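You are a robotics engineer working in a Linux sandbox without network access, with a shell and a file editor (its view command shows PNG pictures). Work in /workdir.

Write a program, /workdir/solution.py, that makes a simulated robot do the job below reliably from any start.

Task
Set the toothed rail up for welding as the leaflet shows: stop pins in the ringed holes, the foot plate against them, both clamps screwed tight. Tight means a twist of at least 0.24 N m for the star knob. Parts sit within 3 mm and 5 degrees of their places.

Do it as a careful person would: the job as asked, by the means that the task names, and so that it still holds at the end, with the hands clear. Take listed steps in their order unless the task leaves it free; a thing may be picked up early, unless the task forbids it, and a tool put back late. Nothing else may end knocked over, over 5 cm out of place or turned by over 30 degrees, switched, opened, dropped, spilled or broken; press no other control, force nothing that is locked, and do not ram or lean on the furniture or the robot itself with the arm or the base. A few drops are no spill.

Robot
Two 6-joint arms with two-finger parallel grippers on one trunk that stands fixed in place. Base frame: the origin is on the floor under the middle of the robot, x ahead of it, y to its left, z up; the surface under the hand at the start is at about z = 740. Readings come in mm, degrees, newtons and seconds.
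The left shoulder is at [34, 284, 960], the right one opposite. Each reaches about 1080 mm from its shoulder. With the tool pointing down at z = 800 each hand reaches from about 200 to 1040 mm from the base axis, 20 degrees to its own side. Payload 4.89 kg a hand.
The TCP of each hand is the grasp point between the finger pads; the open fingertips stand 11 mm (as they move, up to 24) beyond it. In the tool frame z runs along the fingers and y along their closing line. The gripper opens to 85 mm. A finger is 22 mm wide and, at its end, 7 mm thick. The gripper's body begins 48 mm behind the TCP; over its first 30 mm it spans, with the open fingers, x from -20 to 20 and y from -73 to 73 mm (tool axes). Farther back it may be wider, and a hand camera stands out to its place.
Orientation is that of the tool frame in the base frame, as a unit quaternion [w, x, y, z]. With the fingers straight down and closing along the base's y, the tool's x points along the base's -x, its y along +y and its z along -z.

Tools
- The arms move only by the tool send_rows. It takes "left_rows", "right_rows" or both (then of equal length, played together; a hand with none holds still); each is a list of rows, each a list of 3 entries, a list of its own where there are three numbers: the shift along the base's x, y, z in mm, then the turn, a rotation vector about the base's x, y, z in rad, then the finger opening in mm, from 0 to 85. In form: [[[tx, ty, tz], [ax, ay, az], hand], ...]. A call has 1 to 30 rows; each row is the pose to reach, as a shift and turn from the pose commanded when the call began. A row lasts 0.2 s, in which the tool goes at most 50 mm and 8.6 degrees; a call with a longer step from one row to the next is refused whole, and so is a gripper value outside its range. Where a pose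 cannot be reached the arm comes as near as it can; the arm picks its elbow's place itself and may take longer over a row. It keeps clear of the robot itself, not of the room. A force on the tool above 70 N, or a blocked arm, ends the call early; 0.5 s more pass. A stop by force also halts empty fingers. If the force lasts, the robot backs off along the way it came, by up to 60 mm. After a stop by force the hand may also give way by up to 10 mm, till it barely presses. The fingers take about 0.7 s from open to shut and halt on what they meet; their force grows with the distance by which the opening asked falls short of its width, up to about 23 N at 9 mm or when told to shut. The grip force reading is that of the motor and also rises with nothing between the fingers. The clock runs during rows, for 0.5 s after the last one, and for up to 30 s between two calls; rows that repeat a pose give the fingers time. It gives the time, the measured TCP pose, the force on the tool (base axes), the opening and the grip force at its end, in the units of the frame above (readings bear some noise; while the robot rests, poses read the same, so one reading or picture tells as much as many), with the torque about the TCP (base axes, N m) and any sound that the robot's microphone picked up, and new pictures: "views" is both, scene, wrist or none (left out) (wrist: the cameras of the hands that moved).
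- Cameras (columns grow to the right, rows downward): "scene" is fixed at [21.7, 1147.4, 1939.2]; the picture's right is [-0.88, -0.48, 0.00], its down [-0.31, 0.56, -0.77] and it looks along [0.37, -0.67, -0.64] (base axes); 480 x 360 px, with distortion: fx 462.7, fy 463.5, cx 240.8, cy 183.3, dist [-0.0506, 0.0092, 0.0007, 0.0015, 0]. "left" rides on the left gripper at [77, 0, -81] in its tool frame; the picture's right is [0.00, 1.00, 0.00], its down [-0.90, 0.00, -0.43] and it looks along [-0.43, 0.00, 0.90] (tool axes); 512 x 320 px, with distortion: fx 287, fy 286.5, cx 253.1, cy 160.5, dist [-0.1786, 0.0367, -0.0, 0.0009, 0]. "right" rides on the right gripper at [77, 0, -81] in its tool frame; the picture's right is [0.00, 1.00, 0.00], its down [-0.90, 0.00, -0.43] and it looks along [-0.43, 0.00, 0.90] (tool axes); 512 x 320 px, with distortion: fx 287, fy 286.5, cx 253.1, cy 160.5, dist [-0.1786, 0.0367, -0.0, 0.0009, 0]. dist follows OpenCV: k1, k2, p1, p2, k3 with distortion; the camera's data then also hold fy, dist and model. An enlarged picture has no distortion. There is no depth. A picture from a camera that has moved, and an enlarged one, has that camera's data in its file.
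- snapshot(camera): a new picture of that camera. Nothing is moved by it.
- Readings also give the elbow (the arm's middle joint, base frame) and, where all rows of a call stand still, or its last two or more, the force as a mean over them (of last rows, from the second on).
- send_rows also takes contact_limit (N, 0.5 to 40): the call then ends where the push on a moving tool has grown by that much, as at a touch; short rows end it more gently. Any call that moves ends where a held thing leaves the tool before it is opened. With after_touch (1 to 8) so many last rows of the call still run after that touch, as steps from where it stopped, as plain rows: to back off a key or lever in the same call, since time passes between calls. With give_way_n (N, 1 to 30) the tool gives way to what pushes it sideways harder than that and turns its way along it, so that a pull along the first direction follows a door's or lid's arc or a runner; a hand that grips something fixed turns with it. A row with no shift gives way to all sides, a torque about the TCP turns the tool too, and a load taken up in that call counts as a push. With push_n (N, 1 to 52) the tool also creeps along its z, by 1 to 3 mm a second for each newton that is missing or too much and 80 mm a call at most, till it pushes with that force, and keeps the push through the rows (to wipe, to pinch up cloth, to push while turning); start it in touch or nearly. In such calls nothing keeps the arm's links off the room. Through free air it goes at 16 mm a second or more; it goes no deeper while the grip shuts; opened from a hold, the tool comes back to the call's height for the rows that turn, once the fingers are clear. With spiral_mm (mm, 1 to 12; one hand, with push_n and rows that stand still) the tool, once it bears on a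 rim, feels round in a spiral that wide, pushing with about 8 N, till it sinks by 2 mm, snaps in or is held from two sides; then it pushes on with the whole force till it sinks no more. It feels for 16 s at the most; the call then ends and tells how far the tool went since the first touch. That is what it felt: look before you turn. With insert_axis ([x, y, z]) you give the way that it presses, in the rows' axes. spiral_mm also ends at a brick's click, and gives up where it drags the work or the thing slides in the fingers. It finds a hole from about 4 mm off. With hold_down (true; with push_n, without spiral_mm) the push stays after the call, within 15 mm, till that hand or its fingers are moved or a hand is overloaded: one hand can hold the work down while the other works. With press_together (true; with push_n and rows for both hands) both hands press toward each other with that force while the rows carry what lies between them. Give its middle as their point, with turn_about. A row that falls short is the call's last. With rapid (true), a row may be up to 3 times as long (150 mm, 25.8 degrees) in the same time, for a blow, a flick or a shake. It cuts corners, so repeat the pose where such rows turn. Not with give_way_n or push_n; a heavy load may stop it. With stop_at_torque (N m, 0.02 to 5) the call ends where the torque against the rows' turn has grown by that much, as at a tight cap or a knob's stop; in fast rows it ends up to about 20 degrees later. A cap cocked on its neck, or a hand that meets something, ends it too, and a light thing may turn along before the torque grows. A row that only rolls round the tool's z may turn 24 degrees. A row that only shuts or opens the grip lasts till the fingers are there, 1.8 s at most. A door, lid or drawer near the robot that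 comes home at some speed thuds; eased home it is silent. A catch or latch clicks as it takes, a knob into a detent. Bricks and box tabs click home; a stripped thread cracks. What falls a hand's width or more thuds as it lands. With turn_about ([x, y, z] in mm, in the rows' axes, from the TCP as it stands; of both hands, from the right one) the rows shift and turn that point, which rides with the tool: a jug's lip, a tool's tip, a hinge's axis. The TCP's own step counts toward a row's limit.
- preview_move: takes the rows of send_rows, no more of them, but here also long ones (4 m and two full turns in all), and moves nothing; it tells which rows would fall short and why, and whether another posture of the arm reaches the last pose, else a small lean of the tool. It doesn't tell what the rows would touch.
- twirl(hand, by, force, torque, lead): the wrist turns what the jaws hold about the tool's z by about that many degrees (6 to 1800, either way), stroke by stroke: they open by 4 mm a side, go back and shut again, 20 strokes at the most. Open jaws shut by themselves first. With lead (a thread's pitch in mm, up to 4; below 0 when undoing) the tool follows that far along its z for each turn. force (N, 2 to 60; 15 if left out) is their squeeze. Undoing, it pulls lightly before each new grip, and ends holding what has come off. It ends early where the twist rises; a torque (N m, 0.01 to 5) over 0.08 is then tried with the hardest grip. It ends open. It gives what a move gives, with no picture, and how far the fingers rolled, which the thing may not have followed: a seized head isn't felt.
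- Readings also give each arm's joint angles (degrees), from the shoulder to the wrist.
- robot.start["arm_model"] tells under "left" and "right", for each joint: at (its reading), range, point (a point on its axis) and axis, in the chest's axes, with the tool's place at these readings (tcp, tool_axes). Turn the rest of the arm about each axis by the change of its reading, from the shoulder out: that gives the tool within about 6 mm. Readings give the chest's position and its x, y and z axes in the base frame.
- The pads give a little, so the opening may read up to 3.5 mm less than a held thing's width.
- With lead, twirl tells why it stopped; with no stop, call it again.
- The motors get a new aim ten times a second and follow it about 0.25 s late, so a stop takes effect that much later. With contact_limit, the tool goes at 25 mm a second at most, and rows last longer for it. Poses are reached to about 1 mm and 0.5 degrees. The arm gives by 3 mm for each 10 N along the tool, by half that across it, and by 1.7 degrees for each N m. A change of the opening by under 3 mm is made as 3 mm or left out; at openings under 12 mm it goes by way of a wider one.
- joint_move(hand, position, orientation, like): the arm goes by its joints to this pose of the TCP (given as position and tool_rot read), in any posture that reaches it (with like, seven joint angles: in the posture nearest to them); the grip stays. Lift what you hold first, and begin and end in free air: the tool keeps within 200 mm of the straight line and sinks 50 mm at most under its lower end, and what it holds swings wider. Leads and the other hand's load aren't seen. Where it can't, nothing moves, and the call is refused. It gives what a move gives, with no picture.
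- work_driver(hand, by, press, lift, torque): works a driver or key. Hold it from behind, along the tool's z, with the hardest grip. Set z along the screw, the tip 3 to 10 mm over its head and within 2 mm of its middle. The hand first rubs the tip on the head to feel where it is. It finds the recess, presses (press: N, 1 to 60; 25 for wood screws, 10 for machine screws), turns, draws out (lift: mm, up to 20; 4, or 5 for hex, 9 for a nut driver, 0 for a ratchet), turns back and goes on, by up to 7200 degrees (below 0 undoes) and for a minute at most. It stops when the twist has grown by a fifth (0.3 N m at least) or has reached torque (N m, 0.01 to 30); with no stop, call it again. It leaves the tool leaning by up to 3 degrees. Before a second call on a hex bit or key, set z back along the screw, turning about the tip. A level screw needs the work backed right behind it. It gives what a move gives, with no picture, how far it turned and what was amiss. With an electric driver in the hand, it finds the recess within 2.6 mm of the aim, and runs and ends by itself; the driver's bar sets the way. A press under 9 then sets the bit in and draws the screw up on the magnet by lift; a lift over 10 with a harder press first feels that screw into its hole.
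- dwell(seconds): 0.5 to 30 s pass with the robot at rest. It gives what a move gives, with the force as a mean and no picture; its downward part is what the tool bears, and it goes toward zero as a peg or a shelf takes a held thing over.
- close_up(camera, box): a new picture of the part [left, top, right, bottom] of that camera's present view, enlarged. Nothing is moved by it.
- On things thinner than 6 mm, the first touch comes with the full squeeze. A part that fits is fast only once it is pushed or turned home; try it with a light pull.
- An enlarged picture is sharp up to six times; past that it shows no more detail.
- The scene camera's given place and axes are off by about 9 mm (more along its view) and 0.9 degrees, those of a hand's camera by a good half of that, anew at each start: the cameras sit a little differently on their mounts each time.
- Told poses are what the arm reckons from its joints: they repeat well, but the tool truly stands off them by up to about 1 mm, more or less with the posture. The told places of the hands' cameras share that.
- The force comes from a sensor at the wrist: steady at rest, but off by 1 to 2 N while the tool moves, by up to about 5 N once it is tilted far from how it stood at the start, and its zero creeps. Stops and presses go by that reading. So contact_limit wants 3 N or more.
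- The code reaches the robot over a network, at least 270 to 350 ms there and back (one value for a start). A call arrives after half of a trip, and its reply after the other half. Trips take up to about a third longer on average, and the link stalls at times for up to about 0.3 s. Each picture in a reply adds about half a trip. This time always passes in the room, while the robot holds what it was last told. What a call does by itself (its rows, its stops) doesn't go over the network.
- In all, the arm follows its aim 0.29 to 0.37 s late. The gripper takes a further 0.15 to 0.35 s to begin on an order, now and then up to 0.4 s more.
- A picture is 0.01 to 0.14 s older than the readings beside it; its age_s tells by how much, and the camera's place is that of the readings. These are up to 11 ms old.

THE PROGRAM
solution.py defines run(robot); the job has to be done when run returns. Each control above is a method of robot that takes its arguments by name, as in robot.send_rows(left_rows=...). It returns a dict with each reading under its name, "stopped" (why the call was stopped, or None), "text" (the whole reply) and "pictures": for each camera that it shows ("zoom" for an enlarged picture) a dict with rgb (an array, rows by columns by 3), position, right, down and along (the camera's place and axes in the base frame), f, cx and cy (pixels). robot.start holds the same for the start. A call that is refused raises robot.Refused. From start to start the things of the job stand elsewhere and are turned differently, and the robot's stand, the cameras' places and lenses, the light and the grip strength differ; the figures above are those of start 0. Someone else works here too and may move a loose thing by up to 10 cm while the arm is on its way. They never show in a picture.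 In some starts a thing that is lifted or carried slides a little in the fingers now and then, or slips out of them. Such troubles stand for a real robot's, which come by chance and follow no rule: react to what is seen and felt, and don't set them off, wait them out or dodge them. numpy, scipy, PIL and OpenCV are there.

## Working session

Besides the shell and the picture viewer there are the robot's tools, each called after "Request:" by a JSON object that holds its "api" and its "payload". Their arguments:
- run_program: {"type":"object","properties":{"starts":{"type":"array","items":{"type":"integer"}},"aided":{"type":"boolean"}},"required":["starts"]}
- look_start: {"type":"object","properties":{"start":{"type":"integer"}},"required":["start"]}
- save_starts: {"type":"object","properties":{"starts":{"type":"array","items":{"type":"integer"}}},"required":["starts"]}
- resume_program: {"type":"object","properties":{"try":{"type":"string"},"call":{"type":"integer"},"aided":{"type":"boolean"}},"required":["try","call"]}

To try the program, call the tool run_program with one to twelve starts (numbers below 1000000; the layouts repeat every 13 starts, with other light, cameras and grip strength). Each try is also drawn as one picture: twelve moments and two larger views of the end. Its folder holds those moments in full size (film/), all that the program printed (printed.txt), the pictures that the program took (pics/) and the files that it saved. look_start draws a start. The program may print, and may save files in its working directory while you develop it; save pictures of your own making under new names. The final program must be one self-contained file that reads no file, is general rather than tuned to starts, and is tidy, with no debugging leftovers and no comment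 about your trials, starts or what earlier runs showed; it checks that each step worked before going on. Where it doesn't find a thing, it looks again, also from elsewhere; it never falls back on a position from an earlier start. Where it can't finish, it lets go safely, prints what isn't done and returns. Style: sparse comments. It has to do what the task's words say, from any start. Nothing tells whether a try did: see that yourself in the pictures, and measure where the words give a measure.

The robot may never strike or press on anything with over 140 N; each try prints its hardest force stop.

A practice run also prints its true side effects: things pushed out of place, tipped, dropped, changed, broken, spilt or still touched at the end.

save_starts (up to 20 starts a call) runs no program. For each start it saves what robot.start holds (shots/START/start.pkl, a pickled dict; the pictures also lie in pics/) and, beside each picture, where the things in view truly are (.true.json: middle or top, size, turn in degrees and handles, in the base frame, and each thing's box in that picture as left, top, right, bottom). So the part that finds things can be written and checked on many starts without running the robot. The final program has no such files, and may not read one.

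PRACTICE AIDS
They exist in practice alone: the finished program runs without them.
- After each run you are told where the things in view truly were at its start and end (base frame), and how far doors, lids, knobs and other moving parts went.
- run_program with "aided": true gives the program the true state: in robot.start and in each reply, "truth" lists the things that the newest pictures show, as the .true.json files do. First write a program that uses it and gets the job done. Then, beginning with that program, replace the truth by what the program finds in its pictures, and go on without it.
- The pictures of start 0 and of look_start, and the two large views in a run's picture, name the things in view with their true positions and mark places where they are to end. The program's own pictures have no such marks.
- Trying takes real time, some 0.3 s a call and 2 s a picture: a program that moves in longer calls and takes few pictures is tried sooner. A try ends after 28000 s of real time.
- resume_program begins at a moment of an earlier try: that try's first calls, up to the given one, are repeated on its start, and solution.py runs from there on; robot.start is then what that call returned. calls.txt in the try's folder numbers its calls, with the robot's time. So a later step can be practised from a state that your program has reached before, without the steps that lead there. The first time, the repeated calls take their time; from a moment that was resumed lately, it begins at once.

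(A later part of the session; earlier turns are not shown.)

```bash
cd /workdir/dev; cat calib.py fitting.py sight.py
```

```text
from arm import *  # dev


def ring_centres(shot, z):
    """Where a shot shows yellow rings round something dark, taken to lie at height z."""
    r, g, b = np.moveaxis(shot.rgb + 4, 2, 0)
    yellow = np.minimum(r, 1.25 * g) - 1.25 * b
    centres = []
    for share in (0.5, 0.35, 0.22):
        mask = (yellow > share * np.percentile(yellow, 99.9)).astype(np.uint8)
        lines, family = cv2.findContours(mask, cv2.RETR_CCOMP, cv2.CHAIN_APPROX_NONE)
        for line, kin in zip(lines, [] if family is None else family[0]):
            if kin[3] >= 0 and len(line) > 12:
                inner, outer = (shot.at_height(c[:, 0], z) for c in (line, lines[kin[3]]))
                centre = inner.mean(0)
                a, b = norm(inner - centre, axis=1), norm(outer - centre, axis=1)
                if 9 < a.mean() < 15 and 13 < np.median(b) < 20 and a.std() < 1.6 and all(norm(centre - c) > 20 for c in centres):
                    centres.append(centre)
    return centres


def fixture_from_rings(centres):
    for trio in itertools.permutations(centres, 3):
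        F = pose(R=turn(Z, heading(trio[2] - trio[0]) - heading(RINGS[2] - RINGS[0])))
        F[:3, 3] = np.mean(trio - put(F, RINGS), 0)
        if norm(put(F, RINGS) - trio, axis=1).max() < 8:
            return F
    return None


def calibrate(shots, F, height_known=False):
    """The camera's mounting error and the fixture's pose, from several views of the fixture."""
    sigma = np.array([6, 6, 6, 1, 1, 1, 20, 20, 0.15 if height_known else 10, 0.15, 0.15, 5, 0.5], float)
    pairs = []
    for shot in shots:
        for centre in ring_centres(shot, F[2, 3]):
            gaps = norm(put(F, RINGS) - centre, axis=1)
            if gaps.min() < 30:
                pairs.append((shot, RINGS[gaps.argmin()], shot.project(centre)))
    if len(pairs) < 2 * len(shots):
        return None

    def seen(x, shot, P):
        return shot.pixel(put(inv(shot.told @ twist(x[:6])) @ F @ twist(x[6:12]), P))

    x = np.zeros(13)
    for scale in (30, 10, 3, 1):
        x = solve(lambda x: np.concatenate([seen(x, s, P) - uv for s, P, uv in pairs]), 1.0, sigma, scale, x)
    for reach in (2.0, 1.5, 1.5):
        T, edges = F @ twist(x[6:12]), []
        for shot in shots:
            shot.correct(twist(x[:6]), np.eye(4))
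            P, t = FIXTURE.visible(T, shot, [(STUD, T @ pose(s)) for s in STUDS])
            outward = np.cross(t, Z)
            keep = (P[:, 2] > 0) | (((put(inv(T), shot.eye) - P) * outward).sum(1) < 0) & (P[:, 2] == 0)
            uv, n = normals(shot, put(T, P[keep]), t[keep] @ T[:3, :3].T)
            offset, weight = match(shot, uv, n, reach)
            radius = norm(P[keep, None] - RINGS, axis=2).min(1)
            glow = np.where(radius < 16, np.sign(radius - 14), 0)
            edges.append((shot, P[keep], uv + n * offset[:, None], n, weight, glow))

        def residual(x):
            return np.concatenate([((seen(x, s, P) - uv) * n).sum(1) + x[12] * glow
                                   for s, P, uv, n, _, glow in edges])

        weights = np.concatenate([e[4] for e in edges])
        x = solve(residual, 0.1 * weights, sigma, 0.7, x)
    error = np.median(np.abs(residual(x))[weights > 0.5])
    log('calibration', x, error, len(pairs), level=2)  # dev
    return (twist(x[:6]), F @ twist(x[6:12])) if error < 0.35 else None
from calib import *  # dev


def fit(part, T, shots, sigma, others=(), frame=None):
    """Fits a part's edges to shots. sigma is how far it may be off, along and about the axes of `frame`.

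    Returns the pose and the share of its edges that were found."""
    frame = pose(put(T, part.middle)) if frame is None else frame
    sigma, local = np.asarray(sigma, float), inv(frame) @ T
    dice = np.random.default_rng(0).uniform(-1, 1, (2500, 6))

    def placed(x):
        return frame @ twist(x) @ local

    def edges(x):
        for shot in shots:
            P, t = part.visible(placed(x), shot, others)
            if len(P):
                yield (shot, P, *normals(shot, put(placed(x), P), t @ placed(x)[:3, :3].T))

    x = np.zeros(6)
    for share in (2.2, 0.6):
        tries = x + share * sigma * dice
        merit, count = np.zeros(len(tries)), 0
        for shot, P, uv, n in edges(x):
            J = np.stack([((shot.project(put(placed(x + 0.01 * e), P)) - uv) * n).sum(1) / 0.01 for e in np.eye(6)])
            offsets = (tries - x) @ J
            reach = int(min(np.abs(offsets).max(), 60)) + 1
            s, g = profiles(shot, uv, n, reach)
            g = gaussian_filter1d(g / (g + 8), max(reach / 8, 0.5), axis=1)
            merit += g[np.arange(len(P)), np.clip(np.round((offsets - s[0]) * 2).astype(int), 0, len(s) - 1)].sum(1)
            count += len(P)
        if count < 12:
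            return T, 0.0
        x = tries[np.argmax(merit / count - 0.003 * ((tries / np.maximum(sigma, 1e-6)) ** 2).sum(1))]
    for reach in (3.0, 2.0, 1.5):
        found = [(shot, P, uv + n * offset[:, None], n, weight)
                 for shot, P, uv, n in edges(x) for offset, weight in [match(shot, uv, n, reach)]]
        if not found:
            return T, 0.0

        def residual(x):
            return np.concatenate([((shot.project(put(placed(x), P)) - uv) * n).sum(1) for shot, P, uv, n, _ in found])

        weights = np.concatenate([f[4] for f in found])
        x = solve(residual, 0.1 * weights, sigma, reach / 2.2, x)
    return placed(x), float(np.mean(weights * np.exp(-0.5 * (residual(x) / 0.9) ** 2)))
from fitting import *  # dev


def rise(x, at, width):
    return np.clip((x - at) / width + 0.5, 0, 1)


def table_colour(shots, F):
    """The table's colour as one camera sees it round the fixture, in logarithms."""
    P = put(F, np.c_[circle(230, n=200), np.full(200, -FIXTURE_HEIGHT)])
    L = np.log(np.vstack([s.sample(uv[s.inside(uv)], cv2.blur(s.rgb, (5, 5))) for s in shots for uv in [s.project(P)]]) + 4)
    chroma = L - L[:, 1:2]
    alike = norm(chroma[:, None] - chroma, axis=2) < 0.03
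    green = chroma.sum(1) < np.percentile(chroma.sum(1), 60)
    return np.median(L[alike[np.argmax(alike.sum(1) * green)]], 0)


def colours(shot):
    """How much each pixel looks like each material, judged against the table."""
    if shot.colours is None:
        L = np.log(cv2.GaussianBlur(shot.rgb, (0, 0), 1) + 4)
        D = L - shot.table
        bare = (np.abs(D - D[..., 1:2]).max(2) < 0.05) & (D[..., 1] > -0.5)
        if bare.mean() > 0.03:
            D = L - np.median(L[bare], 0)
        a, b, light = D[..., 0] - D[..., 1], D[..., 2] - D[..., 1], D[..., 1]
        red, brass = rise(a + b, 0.55, 0.2), rise(-a - b, 0.14, 0.14) * rise(a, 0.08, 0.06)
        wood = rise(a, 0.19, 0.08) * rise(-b, 0.06, 0.08) * (1 - red) * (1 - brass)
        plain = (1 - red) * (1 - brass) * (1 - wood)
        grey = rise(a + b, 0.11, 0.08) * plain
        shot.colours = dict(red=red, brass=brass, wood=wood, grey=grey, steel=grey * rise(light, -1.05, 0.25),
                            dark=np.maximum(grey * rise(-light, 0.65, 0.25), plain * rise(-light, 1.35, 0.3)))
    return shot.colours


def silhouette(part, T, shot, corner=(0, 0), size=None):
    mask = np.zeros(tuple(shot.size if size is None else size)[::-1], np.uint8)
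    for solid in part.solids:
        a, b = (shot.project(put(T @ solid.frame, np.c_[solid.outline, np.full(len(solid.outline), z)])) - corner
                for z in solid.z)
        for share in np.linspace(0, 1, int(min(np.abs(a - b).max(), 200) / 2) + 2):
            cv2.fillPoly(mask, [np.round(8 * (a + share * (b - a))).astype(np.int32)], 1, shift=3)
    return mask


def colour_map(shot, colour, known):
    """A colour's map without the fingers and the known things."""
    hidden = np.max([silhouette(part, T, shot) for part, T in [*shot.screens, *known]], 0)
    return (colours(shot)[colour] * (1 - cv2.dilate(hidden, np.ones((3, 3), np.uint8)))).astype(np.float32)


def overlap(part, T, shot, image, slack=0.0):
    """How well a part's silhouette matches a colour map, after the best level shift of up to `slack` mm."""
    centre = put(T, part.middle)
    scale = shot.f[0] / norm(centre - shot.eye)
    band, reach = int(3 * scale) + 2, int(slack * scale)
    uv = shot.project(put(T, part.hull))
    corner = np.floor(uv.min(0)).astype(int) - band - 1
    size = np.ceil(uv.max(0)).astype(int) + band + 2 - corner
    if size.max() > 1500:
        return 0.0, T
    mask = silhouette(part, T, shot, corner, size)
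    rim = cv2.dilate(mask, cv2.getStructuringElement(cv2.MORPH_ELLIPSE, (2 * band + 1,) * 2)) - mask
    kernel = (mask / max(mask.sum(), 1) - rim / max(rim.sum(), 1)).astype(np.float32)
    window = cv2.warpAffine(image, np.c_[np.eye(2), reach - corner], tuple(map(int, size + 2 * reach)))
    _, score, _, at = cv2.minMaxLoc(cv2.matchTemplate(window, kernel, cv2.TM_CCORR))
    return score, pose(shot.at_height(shot.project(centre) + at - reach, centre[2])[0] - centre) @ T


def resting(part, rest, yaw, at):
    """A part's pose in one of its ways to rest, with its middle over a point of the surface."""
    R = turn(Z, yaw) @ rest.R
    return pose([*(at - R @ part.middle)[:2], at[2] + rest.raised - (part.hull @ R[2]).min()], R)


def guesses(part, shot, image, at, keep):
    """The likeliest poses of a part near a point of the surface."""
    found = []
    for rest in part.rests:
        tried = [overlap(part, resting(part, rest, yaw, at), shot, image, 0.5 * part.radius + 5)
                 for yaw in np.arange(0, rest.period, min(15, 800 / part.radius))]
        for _ in range(2):
            if tried:
                best = max(tried, key=lambda t: t[0])[1]
                tried = [t for t in tried if (t[1][:3, :3] * best[:3, :3]).sum() < 2.4]
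                found.append(overlap(part, best, shot, image, 6))
    return sorted(found, key=lambda t: -t[0])[:keep]


def spot(part, shot, known, F):
    """Where a shot seems to show a part: (score, pose) for each patch of its colour."""
    image, table = colour_map(shot, part.colour, known), F[2, 3] - FIXTURE_HEIGHT
    radius = part.radius * shot.f[0] / (shot.eye[2] - table)
    smooth = cv2.GaussianBlur(image, (0, 0), 0.25 * radius)
    peaks = (smooth == cv2.dilate(smooth, np.ones((int(0.3 * radius) * 2 + 1,) * 2, np.uint8))) & (smooth > 0.15)
    found = []
    for v, u in sorted(np.argwhere(peaks), key=lambda p: -smooth[tuple(p)])[:12]:
        at = shot.at_height([u, v], F[2, 3] + 10)[0] - 10 * Z
        if np.any(np.abs(put(inv(F), at)[:2]) > (150, 100)):
            at = shot.at_height([u, v], table + 12)[0] - 12 * Z
        if 250 < at[0] < 1200 and abs(at[1]) < 700:
            found += guesses(part, shot, image, at, 1)
    return found


def distinct(part, found, least):
    """The best of the sightings at each place."""
    kept = []
    for score, T in sorted(found, key=lambda t: -t[0]):
        if score > least and all(norm(put(T, part.middle) - put(U, part.middle)) > 0.7 * part.radius + 3 for U in kept):
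            kept.append(T)
    return kept


def find_leaflet(shots, F):
    """The pose of the leaflet's stand, from its pale face against the table."""
    def grid(xs, ys, slope):
        return np.array([[x, y, slope * y] for x in xs for y in ys])

    face = grid(np.linspace(-205, 205, 21), (4, 12, 30), 265 / 193)
    table = np.vstack([grid(np.linspace(-205, 205, 21), (-6, -18), 0), grid((-225, -250, 225, 250), (-10, -5, 0, 5), 0)])
    P, weight = np.vstack([face, table]), np.r_[np.full(len(face), 1 / len(face)), np.full(len(table), -1 / len(table))]
    images = [cv2.blur(colour_map(s, 'grey', [(FIXTURE, F)]), (5, 5)) for s in shots]
    best, spread = np.array([F[0, 3] + 230, F[1, 3], -90]), np.array([130, 300, 30])
    for _ in range(4):
        tries = best + spread * np.random.default_rng(0).uniform(-1, 1, (4000, 3))
        W = np.einsum('kij,nj->kni', Rotation.from_euler('z', tries[:, 2:], degrees=True).as_matrix(), P)
        W += np.c_[tries[:, :2], np.full(len(tries), F[2, 3] - FIXTURE_HEIGHT)][:, None]
        seen = np.max([s.sample(uv, image) * s.inside(uv) for s, image in zip(shots, images) for uv in [s.project(W)]], 0)
        best, spread, score = tries[np.argmax(seen @ weight)], spread / 3, (seen @ weight).max()
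    log('leaflet', best, score, level=2)  # dev
    return pose([*best[:2], F[2, 3] - FIXTURE_HEIGHT], turn(Z, best[2])) if score > 0.4 else None
```

```bash
cd /workdir/dev; cat plan.py job.py
```

```text
from sight import *  # dev


class Relief:
    """The heights of everything on the table, widened by three margins."""
    CORNER, SHAPE = np.array([150, -850]), (1250, 1700)

    def __init__(self, things, table):
        heights = np.full(self.SHAPE, table, np.float32)
        for part, T in things:
            P = put(T, part.skin)
            np.maximum.at(heights, self.cells(P), P[:, 2].astype(np.float32))
        self.table = table
        self.maps = [cv2.dilate(heights, cv2.getStructuringElement(cv2.MORPH_ELLIPSE, (2 * r + 1,) * 2)) for r in (2, 5, 10)]

    def cells(self, P):
        return tuple(np.clip(np.round(P[:, :2] - self.CORNER).astype(int), 0, np.array(self.SHAPE) - 1).T)

    def gaps(self, P):
        """How far points stand clear of it all, for each margin."""
        cells = self.cells(P)
        return np.array([(P[:, 2] - heights[cells]).min() for heights in self.maps])


Grip = collections.namedtuple('Grip', 'G width cost')
Plan = collections.namedtuple('Plan', 'cost grip goal open_to_take open_to_leave')


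def grips(across, width, holds, leans=(0,), down=-Z):
    """Tool poses in a part's frame. A hold is (point, how far the fingertips pass it, cost)."""
    found = []
    for (point, depth, cost), lean, side in itertools.product(holds, leans, (1, -1)):
        z, y = turn(across, lean) @ down, side * across
        found.append(Grip(pose(point + z * (depth - tip(width)), np.stack([np.cross(y, z), y, z], 1)), width, cost))
    return found


def both_ways(*angles):
    return sorted({sign * a for a in angles for sign in (1, -1)})


def flat_grips(height):
    """Grips for a plate that lies flat: a corner of each pad takes its side edge."""
    return [g for lean in both_ways(32, 45, 58, 90) for side in [np.sign(lean)] for a in [np.radians(abs(lean))]
            for g in grips(X, 48, [((0, side * (1.2 - 11 * np.cos(a)), height + 8 * np.sin(2 * a)), 0, 3)], (lean,))]


ALL_ROUND = both_ways(0, 10, 20, 32, 45, 58, 70, 80, 90, 105, 120, 135, 150, 165, 180)
GRIPS = {
    PIN: [g for a in range(0, 180, 15) for g in grips(
        turn(Z, a) @ Y, 24, [((0, 0, 13), 9, 0), ((0, 0, 16), 6.5, 0.3), ((0, 0, 13), 5, 0.5), ((0, 0, 8), 6, 0.6),
                             ((0, 0, 12), 2.5, 4)], ALL_ROUND)] +
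         grips(Z, 38, [((0, 0, 5), 7, 2)], ALL_ROUND, X),
    FOOT: grips(Y, 50, [((x - 1, 0, 4), 2.5, abs(x) / 10) for x in (0, -12, 12)]),
    TOOTHED: grips(Y, 5, [((x, 0, 30), 13, abs(x + 5) / 10) for x in (-5, -15, 5)]),
    END: grips(X, 48, [((0, 0, 35), depth, (15 - depth) / 10) for depth in (15, 9, 5)]) + flat_grips(26),
    RIB: grips(X, 48, [((0, 0, 28), 8, 0), ((0, 0, 28), 3, 1)]) + flat_grips(24),
    CLAMP: grips(Y, 22, [((x, 0, 14), depth, abs(x + 3) / 10 + (7 - depth) / 5) for x in (-3, -10, -17, 4, 14)
                         for depth in (7, 4.5, 3)], both_ways(0, 9.5, 20, 30)) +
           grips(X, 58, [((1, 0, 14), 4.5, 3)], ALL_ROUND),
    KNOB: [g for a in (0, 60, 120) for g in grips(turn(Z, a) @ Y, 35, [((0, 0, 17), 7, 0), ((0, 0, 17), 3, 1)], ALL_ROUND)],
}


class Planner:
    """Chooses grips for one arm among the things of one relief."""

    def __init__(self, arm, part, relief):
        self.arm, self.part, self.relief, self.judged = arm, part, relief, {}

    def room(self, P, width):
        """The cost of the hand's standing at P, and how wide it may open there."""
        key = (P.round(2) + 0.0).tobytes(), width
        if key not in self.judged:
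            def cost(opening):
                tight = self.relief.gaps(put(P, hand_points(opening))) < 0.7
                return np.inf if tight[0] else tight @ np.array([0, 1.0, 0.4])

            free = cost(width) < np.inf and all(self.arm.joints(pose(h * Z) @ P) is not None for h in (0, 50))
            self.judged[key] = min((cost(width + play) + extra, width + play)
                                   for play, extra in ((12, 0), (8, 0.5), (5, 1.5))) if free else (np.inf, 0)
        return self.judged[key]

    def direct(self, T, goals, facing=None):
        """The best way to take the part from T to one of the goals, with the tool facing as asked there; or None."""
        def posture(P):
            tilt = np.degrees(np.arccos(np.clip(-P[..., 2, 2], -1, 1)))
            return np.where(tilt < 66, (tilt / 30) ** 2, np.inf) + 0.15 * (1 - P[..., 1, 1])

        options = GRIPS[self.part]
        G = np.array([g.G for g in options])
        takes, leaves = T @ G, np.reshape(goals, (-1, 1, 4, 4)) @ G
        costs = posture(takes) + posture(leaves) + [g.cost for g in options]
        if facing is not None:
            costs[(leaves[..., :3, :3] * facing).sum((-1, -2)) < 2.99] = np.inf
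        best = Plan(np.inf, None, None, 0, 0)
        for i, k in zip(*np.unravel_index(np.argsort(costs, axis=None), costs.shape)):
            if costs[i, k] >= best.cost - 0.05:
                break
            first, take = self.room(takes[k], options[k].width)
            if costs[i, k] + first < best.cost:
                second, leave = self.room(leaves[i, k], options[k].width)
                if costs[i, k] + first + second < best.cost:
                    best = Plan(costs[i, k] + first + second, options[k], goals[i], take, leave)
        return best if best.grip else None

    def free_spot(self):
        """A bare piece of table where the arm works easily."""
        bare = cv2.distanceTransform((self.relief.maps[0] < self.relief.table + 1).astype(np.uint8), cv2.DIST_L2, 3)
        spots = np.array([[x, y * self.arm.side, self.relief.table] for x in range(580, 800, 15) for y in range(100, 500, 15)])
        merit = np.minimum(bare[self.relief.cells(spots)], self.part.radius + 110)
        return spots[np.argmax(merit - 0.05 * norm(spots[:, :2] - (660, 280 * self.arm.side), axis=1))]

    def by_stages(self, T, goals, facing):
        """A first step where no one grip serves: the part is laid on the table so that a later one does."""
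        spot = self.free_spot()
        stages = [resting(self.part, rest, yaw, spot) for rest in self.part.rests if rest.stable
                  for yaw in np.arange(0, rest.period, 30)]
        for _ in range(2):
            onward = [(plan.cost, S) for S in stages for plan in [self.direct(S, goals, facing)] if plan]
            plans = [(cost + plan.cost, plan) for cost, S in onward for plan in [self.direct(T, [S])] if plan]
            if plans:
                return min(plans, key=lambda p: p[0])[1]
            goals, facing = [S for _, S in onward], None
        return None
from plan import *  # dev


class Thing:
    """A part at pose T. While it is held, G is the tool's pose in its frame."""

    def __init__(self, part, T, placed):
        self.part, self.T, self.placed = part, T, placed
        self.measured, self.standing = placed, False
        self.G = self.width = None

    @property
    def centre(self):
        return put(self.T, self.part.middle)


class Bench:
    """What is known of the table, and how to look at it and move over it."""
    CALIBRATION_VIEWS = ((0, 22, 270), (-60, -10, 230), (-120, -8, 270), (0, -12, 210), (120, -8, 240), (60, 0, 280))
    SURVEY_VIEWS = ((190, 150, 5), (130, 330, 0), (-50, 330, -12))

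    def __init__(self, robot):
        self.left, self.right = Arm(robot, 'left'), Arm(robot, 'right')
        self.F, self.things, self.active, self.lost_at = None, [], None, None

    @property
    def table(self):
        return self.F[2, 3] - FIXTURE_HEIGHT

    def items(self, *but):
        return [(t.part, t.T) for t in self.things if t not in but]

    def relief(self, *but):
        return Relief(self.items(*but), self.table)

    def park(self, arm):
        home = pose([480, 450 * arm.side, 1060], DOWN)
        if self.things:
            self.travel(arm, home)
        else:
            arm.move(home)

    def use(self, arm):
        if self.active is not arm:
            self.park(self.left if arm is self.right else self.right)
        self.active = arm
        return arm

    def travel(self, arm, T, opening=None, held=None, relief=None):
        """Goes to a pose over everything in the way; False if it didn't get there."""
        relief = relief or self.relief(held)
        points = np.vstack([hand_points(round(w))[::3] for w in {arm.width, opening or arm.width}])
        if held:
            points = np.vstack([points, put(inv(held.G), held.part.skin[::5])])
        way, angle = arm.path(arm.T, T)
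        length = norm(T[:3, 3] - arm.T[:3, 3]) + 3 * angle
        shares = np.linspace(0, 1, int(length / 12) + 2)
        need = np.array([max(0, 20 - relief.gaps(P)[2], self.table + 42 - P[:, 2].min())
                         for s in shares for P in [put(way(s), points)]])
        lift = (need - 0.6 * length * np.abs(shares[:, None] - shares)).max(1)
        start = arm.T
        steps = arm.shares(start, T, 32)
        poses = [pose(np.interp(s, shares, lift) * Z) @ way(s) for s in steps]
        return ((lift[0] < 2 or arm.move(pose(lift[0] * Z) @ start)) and arm.play(poses, opening)
                and (lift[-1] < 0.1 or arm.move(T, pace=5, contact_limit=8)))

    def calibrate(self, arm):
        """Finds the camera's mounting error and ties the arm's frame to the fixture."""
        self.use(arm)
        F = self.F
        for x, y in ((690, 0), (600, 0), (780, 0), (690, 150), (690, -150)):
            if F is None:
                arm.move(arm.aim(np.array([x, y, TABLE_Z + FIXTURE_HEIGHT]), 400, 0, -10))
                F = fixture_from_rings(ring_centres(arm.look(), TABLE_Z + FIXTURE_HEIGHT))
        if F is None:
            raise GiveUp('the fixture with its three ringed holes was not found')
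        for aside in (0, 20, -20):
            shots = []
            for yaw, pitch, distance in self.CALIBRATION_VIEWS:
                arm.move(arm.aim(put(F, [-45, 0, 0]), distance, yaw + aside, pitch))
                shots.append(arm.look())
            found = calibrate(shots, F)
            if found:
                break
        else:
            raise GiveUp(f'the {arm.name} camera could not be calibrated on the fixture')
        F = found[1]
        arm.move(pose(put(F, [0, -50, tip(12) + 8]), DOWN), 12)
        if not arm.shift(-16 * Z, pace=2, contact_limit=4):
            F[2, 3] = arm.look(free=False).tool[2, 3] - tip(arm.width)
            found = calibrate(shots, F, True) or found
        arm.shift(100 * Z, opening=85)
        arm.fix, F = found
        if self.F is None:
            self.F = pose(F[:3, 3], turn(Z, heading(F[:, 0])))
        arm.base = self.F @ inv(F)
        arm.T = arm.base @ arm.T
        for shot in shots:
            shot.correct(arm.fix, arm.base)
        arm.table = table_colour(shots, self.F)

    def survey(self, arm):
        """Wide pictures of one side of the table."""
        self.use(arm)
        shots = []
        for x, y, pitch in self.SURVEY_VIEWS:
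            T = arm.aim(np.array([self.F[0, 3] + x, self.F[1, 3] + y * arm.side, self.table]), 400, 0, pitch)
            if self.things:
                self.travel(arm, T, 85)
            else:
                arm.move(T, 85)
            shots.append(arm.look())
        return shots

    def lookalikes(self, part, *but):
        """The known things whose colour could be taken for this part's."""
        greys = {'grey', 'steel', 'dark'}
        return [(p, T) for p, T in self.items(*but) if p is LEAFLET or p.colour == part.colour or {p.colour, part.colour} <= greys]

    def sightings(self, part, shots, least):
        known = self.lookalikes(part)
        return distinct(part, [f for shot in shots for f in spot(part, shot, known, self.F)], least)

    def add(self, part, T, placed=False):
        self.things.append(Thing(part, T, placed))
        return self.things[-1]

    def loose(self, part):
        return [t for t in self.things if t.part is part and not t.placed]

    def missing(self, part):
        return COUNTS[part] - sum(t.part is part for t in self.things)

    def set_up(self):
        self.calibrate(self.left)
        shots = self.survey(self.left)
        self.calibrate(self.right)
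        shots += self.survey(self.right)
        self.add(FIXTURE, self.F, True)
        for stud in STUDS:
            self.add(STUD, self.F @ pose(stud), True)
        leaflet = find_leaflet(shots, self.F)
        if leaflet is not None:
            self.add(LEAFLET, leaflet, True)
        for part in (HOLDER, BLOCK, BATTEN, PIN, CLAMP, FOOT, KNOB):
            for T in self.sightings(part, shots, 0.3 if part is BATTEN else 0.52)[:COUNTS[part]]:
                self.add(part, T)
        for t in self.things[3:]: log('seen', t.part.name, t.centre, level=2)  # dev
        return True

    def view(self, arm, at, radius=None, slant=0.0, azimuths=(0,), distance=None):
        """A picture of a point, looking about `slant` degrees from the vertical toward one of the azimuths."""
        relief, distance = self.relief(), distance or 190 + 0.6 * radius
        wanted = np.array([turn(Z, a) @ turn(Y, -slant) @ -Z for a in azimuths])
        options = []
        for yaw, pitch, above, more in itertools.product(range(-150, 151, 30), range(-12, 40, 6), (12, 0), (0, 50)):
            T = arm.aim(at, distance + more, yaw, pitch, above)
            sight = unit(at - put(T, MOUNT[:3, 3]))
            miss = np.degrees(np.arccos(np.clip(wanted @ sight, -1, 1))).min()
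            hidden = relief.gaps(at - np.arange(30, 120, 3)[:, None] * sight)[0] < 5
            options.append((miss + abs(yaw) / 30 + abs(pitch) / 10 + more / 8 + 15 * hidden, T))
        for _, T in sorted(options, key=lambda o: o[0]):
            if relief.gaps(put(T, hand_points(85)))[2] > 25 and arm.joints(T) is not None and arm.reaches([T]):
                if self.travel(arm, T, 85, relief=relief):
                    return arm.look(at if radius else None, radius)
        raise GiveUp('there is no place to look from')

    def floor(self, at):
        on_fixture = np.all(np.abs(put(inv(self.F), at)[:2]) < (150, 100))
        return np.r_[at[:2], self.F[2, 3] if on_fixture else self.table]

    def neighbours(self, thing):
        return [(t.part, t.T) for t in self.things if t is not thing and norm(t.centre - thing.centre) < 150 + t.part.radius]

    def examine(self, arm, thing):
        """Measures a loose thing from two sides; False if it isn't where it was thought to be."""
        part, radius = thing.part, thing.part.radius + 40
        masks = self.lookalikes(part, thing, *[t for t in self.things if t.part is part and not t.measured])
        first = self.view(arm, thing.centre, radius)
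        found = guesses(part, first, colour_map(first, part.colour, masks), self.floor(thing.centre), 6)
        if found[0][0] < 0.45:
            log('EXAMINE nothing', part.name, thing.centre, '%.2f' % found[0][0], first.id)  # dev
            return False
        thing.T = found[0][1]
        lengthwise = heading(thing.T[:, 2 if part is PIN else 0])
        round_thing = part is KNOB or part is PIN and abs(thing.T[2, 2]) > 0.7
        shots = [first, self.view(arm, thing.centre, radius, 42, (0, 60, -60) if round_thing else (lengthwise + 90, lengthwise - 90))]
        images = [colour_map(s, part.colour, masks) for s in shots]
        fits = []
        for _, T in found:
            T, quality = fit(part, T, shots, [2.5, 2.5, 0.5, 0.5, 0.5, 5], self.neighbours(thing))
            fits.append((quality + np.mean([overlap(part, T, s, im)[0] for s, im in zip(shots, images)]), quality, T))
        score, quality, thing.T = max(fits, key=lambda f: f[0])
        log('examined', part.name, untwist(thing.T), np.array([f[:2] for f in fits]).ravel(), [s.id for s in shots], level=2)  # dev
        thing.measured = quality > 0.38 and score > 1.0
        if not thing.measured: log('EXAMINE poor', part.name, thing.centre, '%.2f %.2f' % (score, quality), first.id)  # dev
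        return thing.measured

    def read_holder(self, arm):
        """Finds the plates that stand in the holder's grooves."""
        for _ in range(2):
            holder = (self.loose(HOLDER) or [self.search(HOLDER, put(self.F, (-300, 0, 0)))])[0]
            if holder is None:
                return
            across = heading(holder.T[:, 1])
            shots = [self.view(self.use(arm), holder.centre, 130, slant, (across, across + 180), 300) for slant in (0, 42)]
            holder.T, quality = fit(HOLDER, holder.T, shots, [5, 5, 0.5, 0.3, 0.3, 3])
            log('holder', untwist(holder.T), 'q %.2f' % quality, [s.id for s in shots], level=2)  # dev
            if quality > 0.35:
                return self.read_grooves(holder, shots)
            self.things.remove(holder)

    def read_grooves(self, holder, shots):
        self.things = [t for t in self.things if not t.standing]
        image = colour_map(shots[1], 'steel', [(FIXTURE, self.F)])
        for part in PLATES:
            count = self.missing(part)
            found, span = [], 115 - part.hull[:, 0].max()
            plates = [t for t in self.things if t.standing]
            for x, y, yaw in itertools.product(np.arange(-span, span + 1, 16), (-32, 32), (0, 180)[:1 + (part is TOOTHED)]):
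                T = holder.T @ pose((x, y, 6 - part.hull[:, 2].min()), turn(Z, yaw))
                if count and overlap(part, T, shots[1], image)[0] > 0.05:
                    T, quality = fit(part, T, shots, [5, 0.5, 0.7, 1, 0.5, 0.4], [(t.part, t.T) for t in [holder, *plates]], T)
                    if all(np.any(np.abs(put(inv(t.T), T[:3, 3])[:2]) > (t.part.hull[:, 0].max() + 10, 20)) for t in plates):
                        found.append((quality, T))
            log('holder', part.name, np.sort([f[0] for f in found])[::-1][:8], level=2)  # dev
            for T in distinct(part, found, 0.45)[:count]:
                self.add(part, T).standing = True
                log('  ', untwist(inv(holder.T) @ T), level=2)  # dev

    def arm_for(self, part, at):
        across = at[1] - np.clip(self.F[1, 3], -40, 40)
        return self.left if across > (-150 if part.colour == 'steel' else 150) else self.right

    def search(self, part, near):
        """Looks for a loose part, first about a point and then all over the table."""
        places = [self.F[:3, 3] + (x, y, -FIXTURE_HEIGHT) for x in (-90, 130) for y in (-350, 0, 350)]
        for at in [self.floor(near), *sorted(places, key=lambda p: norm(p - near))]:
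            shot = self.view(self.use(self.arm_for(part, at)), at, distance=370)
            found = self.sightings(part, [shot], 0.42)[:2]
            log('  search', at.round(), shot.id, [put(T, part.middle).round() for T in found], level=1 if found else 2)  # dev
            for T in found:
                thing = self.add(part, T)
                if self.examine(self.use(self.arm_for(part, thing.centre)), thing):
                    return thing
                self.things.remove(thing)
        return None

    def find(self, part, goal):
        """A loose part of this kind, freshly measured by the arm that is then in use."""
        near, self.lost_at = self.lost_at, None
        if part in PLATES and (near is not None or not self.loose(part)):
            self.read_holder(self.left)
        if near is not None and self.missing(part):
            thing = self.search(part, near)
            if thing:
                return thing
        for thing in sorted(self.loose(part), key=lambda t: norm(t.centre - goal)):
            arm = self.use(self.arm_for(part, thing.centre))
            if thing.standing or self.examine(arm, thing):
                return thing
            self.things.remove(thing)
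            thing = self.search(part, thing.centre)
            if thing:
                return thing
        thing = self.search(part, goal)
        if thing is None:
            raise GiveUp(f'no loose {part.name} was found')
        return thing
```

```bash
cd /workdir/dev; cat work.py; cat devhead.py
```

```text
from job import *  # dev


class Lost(Exception):
    """The thing is not where it was meant to be: on the table, in the fingers or in its place."""


class Handler(Bench):
    """Picks things up and sets them down with the arm in use."""
    SLIDES = (([0.6, 0.4, 0.05, 0.2, 0.4, 0.3], 0), ([0.3, 0.4, 3, 0.2, 4, 0.3], 0.08), ([5, 0.4, 6, 0.2, 9, 0.3], 0.16))

    def take(self, thing, plan):
        arm, part, grip = self.active, thing.part, plan.grip
        if not self.travel(arm, pose(35 * Z) @ thing.T @ grip.G, plan.open_to_take):
            raise Lost('the way there was blocked')
        shot = arm.look(thing.centre, part.radius + 12)
        T, quality = fit(part, thing.T, [shot], [1, 1, 0.1, 0.1, 0.1, 1], self.neighbours(thing))
        log('take', part.name, 'off', untwist(T @ inv(thing.T) @ pose(thing.centre)) - np.r_[thing.centre, 0, 0, 0], 'q %.2f' % quality, shot.id, level=2)  # dev
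        if quality < 0.3:
            raise Lost('it has been moved')
        thing.T = T
        arm.move(pose(20 * Z) @ T @ grip.G, pace=5, contact_limit=5)
        arm.move(T @ grip.G, pace=4, contact_limit=5)
        if arm.T[2, 3] > (T @ grip.G)[2, 3] + 2.5:
            raise Lost('the fingers met something')
        arm.grip(0)
        if not -4 < arm.width - grip.width < 2:
            raise Lost('the fingers missed it')
        thing.G, thing.width = inv(T) @ arm.look(thing.centre, part.radius + 8, free=False).tool, grip.width

    def in_hand(self, thing, free=True):
        """Measures how a thing sits in the fingers."""
        arm, part = self.active, thing.part
        thing.T = arm.T @ inv(thing.G)
        if arm.width < max(thing.width - 4, 2.5):
            raise Lost('it slipped out')
        shot = arm.look(thing.centre, min(part.radius + 8, 60), free)
        pads = shot.tool @ pose((tip(thing.width) - 8) * Z)
        fits = [fit(part, shot.tool @ inv(thing.G), [shot], sigma, self.neighbours(thing), pads) for sigma, _ in self.SLIDES]
        k = np.argmax([quality - doubt for (_, quality), (_, doubt) in zip(fits, self.SLIDES)])
        change = untwist(inv(pads) @ fits[k][0] @ thing.G @ inv(shot.tool) @ pads)  # dev
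        log('SLID' if k else 'in hand', part.name, change, np.array([f[1] for f in fits]), arm.width, shot.id, level=1 if np.abs(change).max() > 5 or fits[k][1] < 0.25 and part is not KNOB else 2)  # dev
        thing.T = fits[k][0]
        thing.G = inv(thing.T) @ shot.tool

    def seat(self, thing, goal, depth, tries):
        """Lowers a held thing to a goal, the last `depth` mm by feel; False if it stays above it."""
        arm = self.active
        above = pose((depth + 8) * Z) @ goal
        for _ in range(3):
            self.travel(arm, above @ thing.G, held=thing)
            self.in_hand(thing)
            if np.abs(untwist(inv(above) @ thing.T)).max() < 3:
                break
        else:
            return False
        spots = np.random.default_rng(0).normal(0, (0.8, 0.8, 0), (400, 3))
        odds, aim, height = np.ones(len(spots)), np.zeros(3), depth + 1
        for attempt in range(tries):
            arm.move(pose(aim + (height + 2) * Z) @ goal @ thing.G, pace=5, contact_limit=8)
            arm.move(pose(aim - 2 * Z) @ goal @ thing.G, pace=2, contact_limit=4)
            self.in_hand(thing, False)
            if thing.part is PIN and tries > 1 and thing.T[2, 3] > goal[2, 3] + 2:
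                log('spiral from', untwist(inv(goal) @ thing.T), level=2)  # dev
                arm.send([arm.T] * 3, 0, push_n=8, spiral_mm=3, insert_axis=[0, 0, -1])
                self.in_hand(thing, False)
            miss = thing.T[:3, 3] - goal[:3, 3]
            log('seat', thing.part.name, attempt, untwist(inv(goal) @ thing.T), level=2 if attempt < 3 else 1)  # dev
            if miss[2] < (1 if thing.part is KNOB else 2.2):
                return True
            # The opening is less likely to lie where the thing has just been stopped; the next aim is the likeliest spot.
            odds *= 1 - 0.8 * np.exp(-norm((spots - miss)[:, :2], axis=1) ** 2 / 0.5)
            aim = spots[np.argmax(np.exp(-norm(spots[:, None] - spots, axis=2) ** 2 / 0.5) @ odds)]
            height = miss[2]
            if attempt + 1 < tries:
                arm.shift(2 * Z)
        return False

    def let_go(self, thing, opening):
        arm = self.active
        arm.grip(opening)
        thing.G = None
        arm.shift(40 * Z, pace=12)

    def bring(self, part, goals, depth, then=None, facing=None):
        """One try at bringing a loose part to one of the goals. Gives the thing if it got there."""
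        thing = self.find(part, goals[0][:3, 3])
        arm, origin = self.active, thing.T
        planner = Planner(arm, part, self.relief(thing))
        direct = planner.direct(origin, goals, facing)
        plan = direct or planner.by_stages(origin, goals, facing)
        if plan is None:
            raise GiveUp(f'there is no way to take the {part.name} as it lies')
        log('plan', part.name, direct is not None, '%.1f' % plan.cost, untwist(plan.grip.G), plan[3:], level=2)  # dev
        try:
            self.take(thing, plan)
            arm.shift(30 * Z, pace=10)
            self.in_hand(thing)
            if not direct:
                self.seat(thing, plan.goal, 3, 1)
            elif not self.seat(thing, plan.goal, depth, 12):
                self.seat(thing, origin, 18, 6 if thing.standing else 1)
                raise Lost('it does not go in')
            elif then:
                then(thing)
            self.let_go(thing, plan.open_to_leave)
            thing.standing = False
            if direct:
                thing.T, thing.placed = plan.goal, True
                if part is not KNOB and not self.check(thing, plan.goal):
                    raise Lost('it did not stay in its place')
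                return thing
        except Lost as trouble:
            print(f'The {part.name} is looked for again: {trouble}.')
            log('  LOST', thing.centre.round(), 'from', put(origin, part.middle).round(), arm.look().id)  # dev
            self.let_go(thing, max(plan.open_to_take, arm.width))
            self.things.remove(thing)
            self.lost_at = thing.centre
        return None

    def check(self, thing, goal):
        """Measures a thing that has been set down; whether it sits at its goal."""
        part = thing.part
        for azimuths in ((45, -45), (100, -100)):
            shots = [self.view(self.active, thing.centre, part.radius + 10, 30, [a]) for a in azimuths]
            T, quality = fit(part, thing.T, shots, [2, 2, 1, 1, 1, 1.5], self.neighbours(thing), thing.T)
            off = untwist(inv(goal) @ T)
            log('checked', part.name, off, 'q %.2f' % quality, [s.id for s in shots], level=2)  # dev
            if quality > 0.3:
                thing.T = T
                return norm(off[:2]) < 4 and abs(off[2]) < 2.8 and norm(off[3:5]) < 5 and (abs(off[5]) < 4 or part is PIN)
        return False


class Job(Handler):
    """The leaflet's steps. Each makes one try and tells whether it worked."""
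    STROKE, TIGHT = 60, 0.38

    def placed(self, part):
        return next((t for t in self.things if t.part is part and t.placed), None)

    def level(self, thing, height):
        """A measured pose, without the tilt and height errors that lying on the fixture rules out."""
        return pose([*thing.T[:2, 3], self.F[2, 3] + height], turn(Z, heading(thing.T[:, 0])))

    def set_pin(self, ring):
        return self.bring(PIN, [self.F @ pose(ring, turn(Z, a)) for a in range(0, 360, 15)], 14)

    def set_foot(self):
        if self.missing(TOOTHED):
            self.read_holder(self.left)
        return self.bring(FOOT, [self.F @ pose(FOOT_PLACE + (1.2, -1.2, 0))], 25, self.push_home)

    def push_home(self, thing):
        """Slides the foot plate, held itself or by the toothed plate, against the pins."""
        arm, R = self.active, self.F[:3, :3]
        here = arm.T @ inv(thing.G)
        gap = R.T @ (put(self.F, FOOT_PLACE) - here[:3, 3])
        arm.shift(0.5 * Z)
        for axis, toward in ((0, -1), (1, 1)):
            arm.shift(R[:, axis] * (gap[axis] + 1.7 * toward), pace=1, contact_limit=12)
        log('pushed', gap, arm.force, level=2)  # dev

    def close_gap(self):
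        """Checks that the foot plate touches all three pins, and pushes it there if not."""
        arm, foot = self.use(self.left), self.placed(FOOT)
        handle = self.placed(TOOTHED) or foot
        for allowed in (0.6, 0.9, 1.5):
            self.check(foot, foot.T)
            P = put(inv(self.level(foot, 0)), put(self.F, RINGS))
            gap = max(-P[0, 0] - 100, P[1, 1] - 25, P[2, 1] - 25) - 12
            log('gap %.2f' % gap, untwist(inv(self.F) @ foot.T), level=2 if gap < 0.6 else 1)  # dev
            if gap < allowed:
                return True
            self.check(handle, handle.T)
            plan = Planner(arm, handle.part, self.relief(handle)).direct(handle.T, [handle.T])
            if plan:
                try:
                    self.take(handle, plan)
                    self.push_home(handle)
                except Lost as trouble:
                    print(f'The foot plate was not pushed: {trouble}.')
                self.let_go(handle, plan.open_to_take)
        return False

    def set_toothed(self):
        return self.close_gap() and self.bring(TOOTHED, [self.level(self.placed(FOOT), 8)], 7)

    def set_end(self):
        return self.close_gap() and self.bring(
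            END, [self.level(self.placed(FOOT), 8) @ pose((89.5, 0, 0), turn(Z, a)) for a in (90, -90)], 44)

    def set_rib(self, x):
        self.use(self.left)
        toothed = self.placed(TOOTHED)
        self.check(toothed, toothed.T)
        return self.bring(RIB, [self.level(toothed, 8) @ pose((x, 0, 0), turn(Z, a)) for a in (90, -90)], 54)

    def set_clamp(self, stud):
        return self.bring(CLAMP, [self.F @ pose(stud, turn(Z, 90))], 22)

    def over_stud(self, stud, yaw):
        return pose(put(self.F, stud) + (33 + tip(35)) * Z, turn(Z, yaw) @ DOWN)

    def freest_stroke(self, stud):
        """The tool's yaw at which a stroke round a stud begins, so that the open fingers keep clearest of the work."""
        relief = self.relief(*[t for t in self.things if t.part in (KNOB, STUD)])
        yaws = np.arange(-120, 121, 5)
        crowded = [(relief.gaps(put(self.over_stud(stud, a), hand_points(44))) < 0.7) @ np.array([100, 3, 1]) for a in yaws]
        n = self.STROKE // 5
        costs = np.convolve(crowded, np.ones(n + 1), 'valid') + np.abs(yaws[n:] - self.STROKE / 2) / 100
        log('stroke', yaws[n + np.argmin(costs)], costs.min(), np.array(crowded), level=2)  # dev
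        return yaws[n + np.argmin(costs)]

    def roll(self, degrees, step, **options):
        """Turns the shut hand clockwise, as seen from above."""
        angles = np.linspace(0, degrees, int(np.ceil(degrees / step)) + 1)[1:]
        self.active.send([self.active.T @ pose(R=turn(Z, a)) for a in angles], 0, **options)

    def swept(self, yaw):
        return wrap(yaw - heading((self.active.T[:3, :3] @ DOWN)[:, 0]))

    def regrip(self, back):
        """Opens, turns back and takes the knob anew."""
        arm = self.active
        poses = [arm.T @ pose(R=turn(Z, a)) for a in np.linspace(0, -back, int(abs(back) / 21) + 2)]
        arm.send(poses + poses[-1:], [44] * len(poses) + [0])
        if not 31 < arm.width < 41:
            raise Lost('it came off the stud')

    def screw(self, stud, yaw):
        """Screws the held knob down stroke by stroke, and then tight."""
        arm = self.active
        arm.shift(-Z)
        self.roll(self.STROKE, 8)
        arm.grip(44)
        arm.move(self.over_stud(stud, yaw))
        idle = arm.torque[2]
        for strokes in range(60):
            self.regrip(self.swept(yaw))
            self.roll(self.STROKE, 12, stop_at_torque=0.1)
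            log('stroke', strokes, self.swept(yaw), arm.torque[2] - idle, arm.force, arm.width, level=2)  # dev
            if (arm.stop or arm.torque[2] - idle > 0.16) and self.tighten(yaw, idle, 0.38, 20):
                self.regrip(8)
                if self.tighten(yaw, idle, 0.3, 8):
                    log('tight after', strokes)  # dev
                    return
        raise Lost('its thread does not take')

    def tighten(self, yaw, idle, torque, steps):
        """Turns on in small steps till the twist stays over `torque`."""
        twists = [0, 0]
        for _ in range(steps):
            if self.swept(yaw) > self.STROKE + 3:
                self.regrip(self.STROKE)
            self.roll(2 if twists[-1] > torque - 0.06 else 4, 4)
            twists.append(self.active.torque[2] - idle)
            if np.median(twists[-3:]) > torque:
                log('twists', np.array(twists[2:]), self.active.width)  # dev
                return True
        log('NOT TIGHT', np.array(twists[2:]))  # dev
        return False

    def set_knob(self, stud):
        yaw = self.freest_stroke(stud)
        goals = [pose(put(self.F, stud) + 28.3 * Z, turn(Z, yaw + a)) for a in range(0, 360, 60)]

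        def fasten(knob):
            if SCREW:  # dev
                self.screw(stud, yaw)

        return self.bring(KNOB, goals, 2, fasten, turn(Z, yaw) @ DOWN)

    def steps(self):
        return [('finding the fixture and the parts', self.set_up),
                *[(f'stop pin {k + 1}', self.set_pin, ring) for k, ring in enumerate(RINGS)],
                ('the foot plate', self.set_foot), ('the toothed plate', self.set_toothed), ('the end plate', self.set_end),
                ('rib 1', self.set_rib, -47), ('rib 2', self.set_rib, 23), ('the foot plate against the pins', self.close_gap),
                *[(f'clamp {k + 1}', self.set_clamp, stud) for k, stud in enumerate(STUDS)],
                ('the foot plate against the pins', self.close_gap),
                *[(f'star knob {k + 1}', self.set_knob, stud) for k, stud in enumerate(STUDS)]]


def run(robot):
    job = Job(robot)
    steps = job.steps()
    try:
        while steps:
            name, step, *arguments = steps[0]
            if not any(step(*arguments) for _ in range(8)):
                raise GiveUp(f'{name} failed again and again')
            steps.pop(0)
    except (GiveUp, robot.Refused) as trouble:
        print(f'Stopped: {trouble}. Not done: ' + ', '.join(step[0] for step in steps))
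    job.park(job.active)
import pickle as _pk, numpy as _np, builtins as _b
_np.set_printoptions(precision=2, suppress=True, linewidth=220)
_N = [0]
def log(*a, level=1):
    if level == 1: print(*a)
    with open('trace.txt', 'a') as f: print(*a, file=f)
def record(arm, pic):
    _N[0] += 1
    _pk.dump(dict(pic=pic, fix=arm.fix, base=arm.base, width=arm.width, table=arm.table), open('s%03d.pkl' % _N[0], 'wb'))
    log('shot', _N[0], arm.name, level=2)
    return _N[0]
def extra(reply):
    return {k: v for k, v in reply.items() if not k.startswith(('left', 'right', 'chest', 'clock')) and k not in ('stopped', 'text', 'pictures', 'truth')}
_b.log, _b.record, _b.extra = log, record, extra
SCREW = True
```

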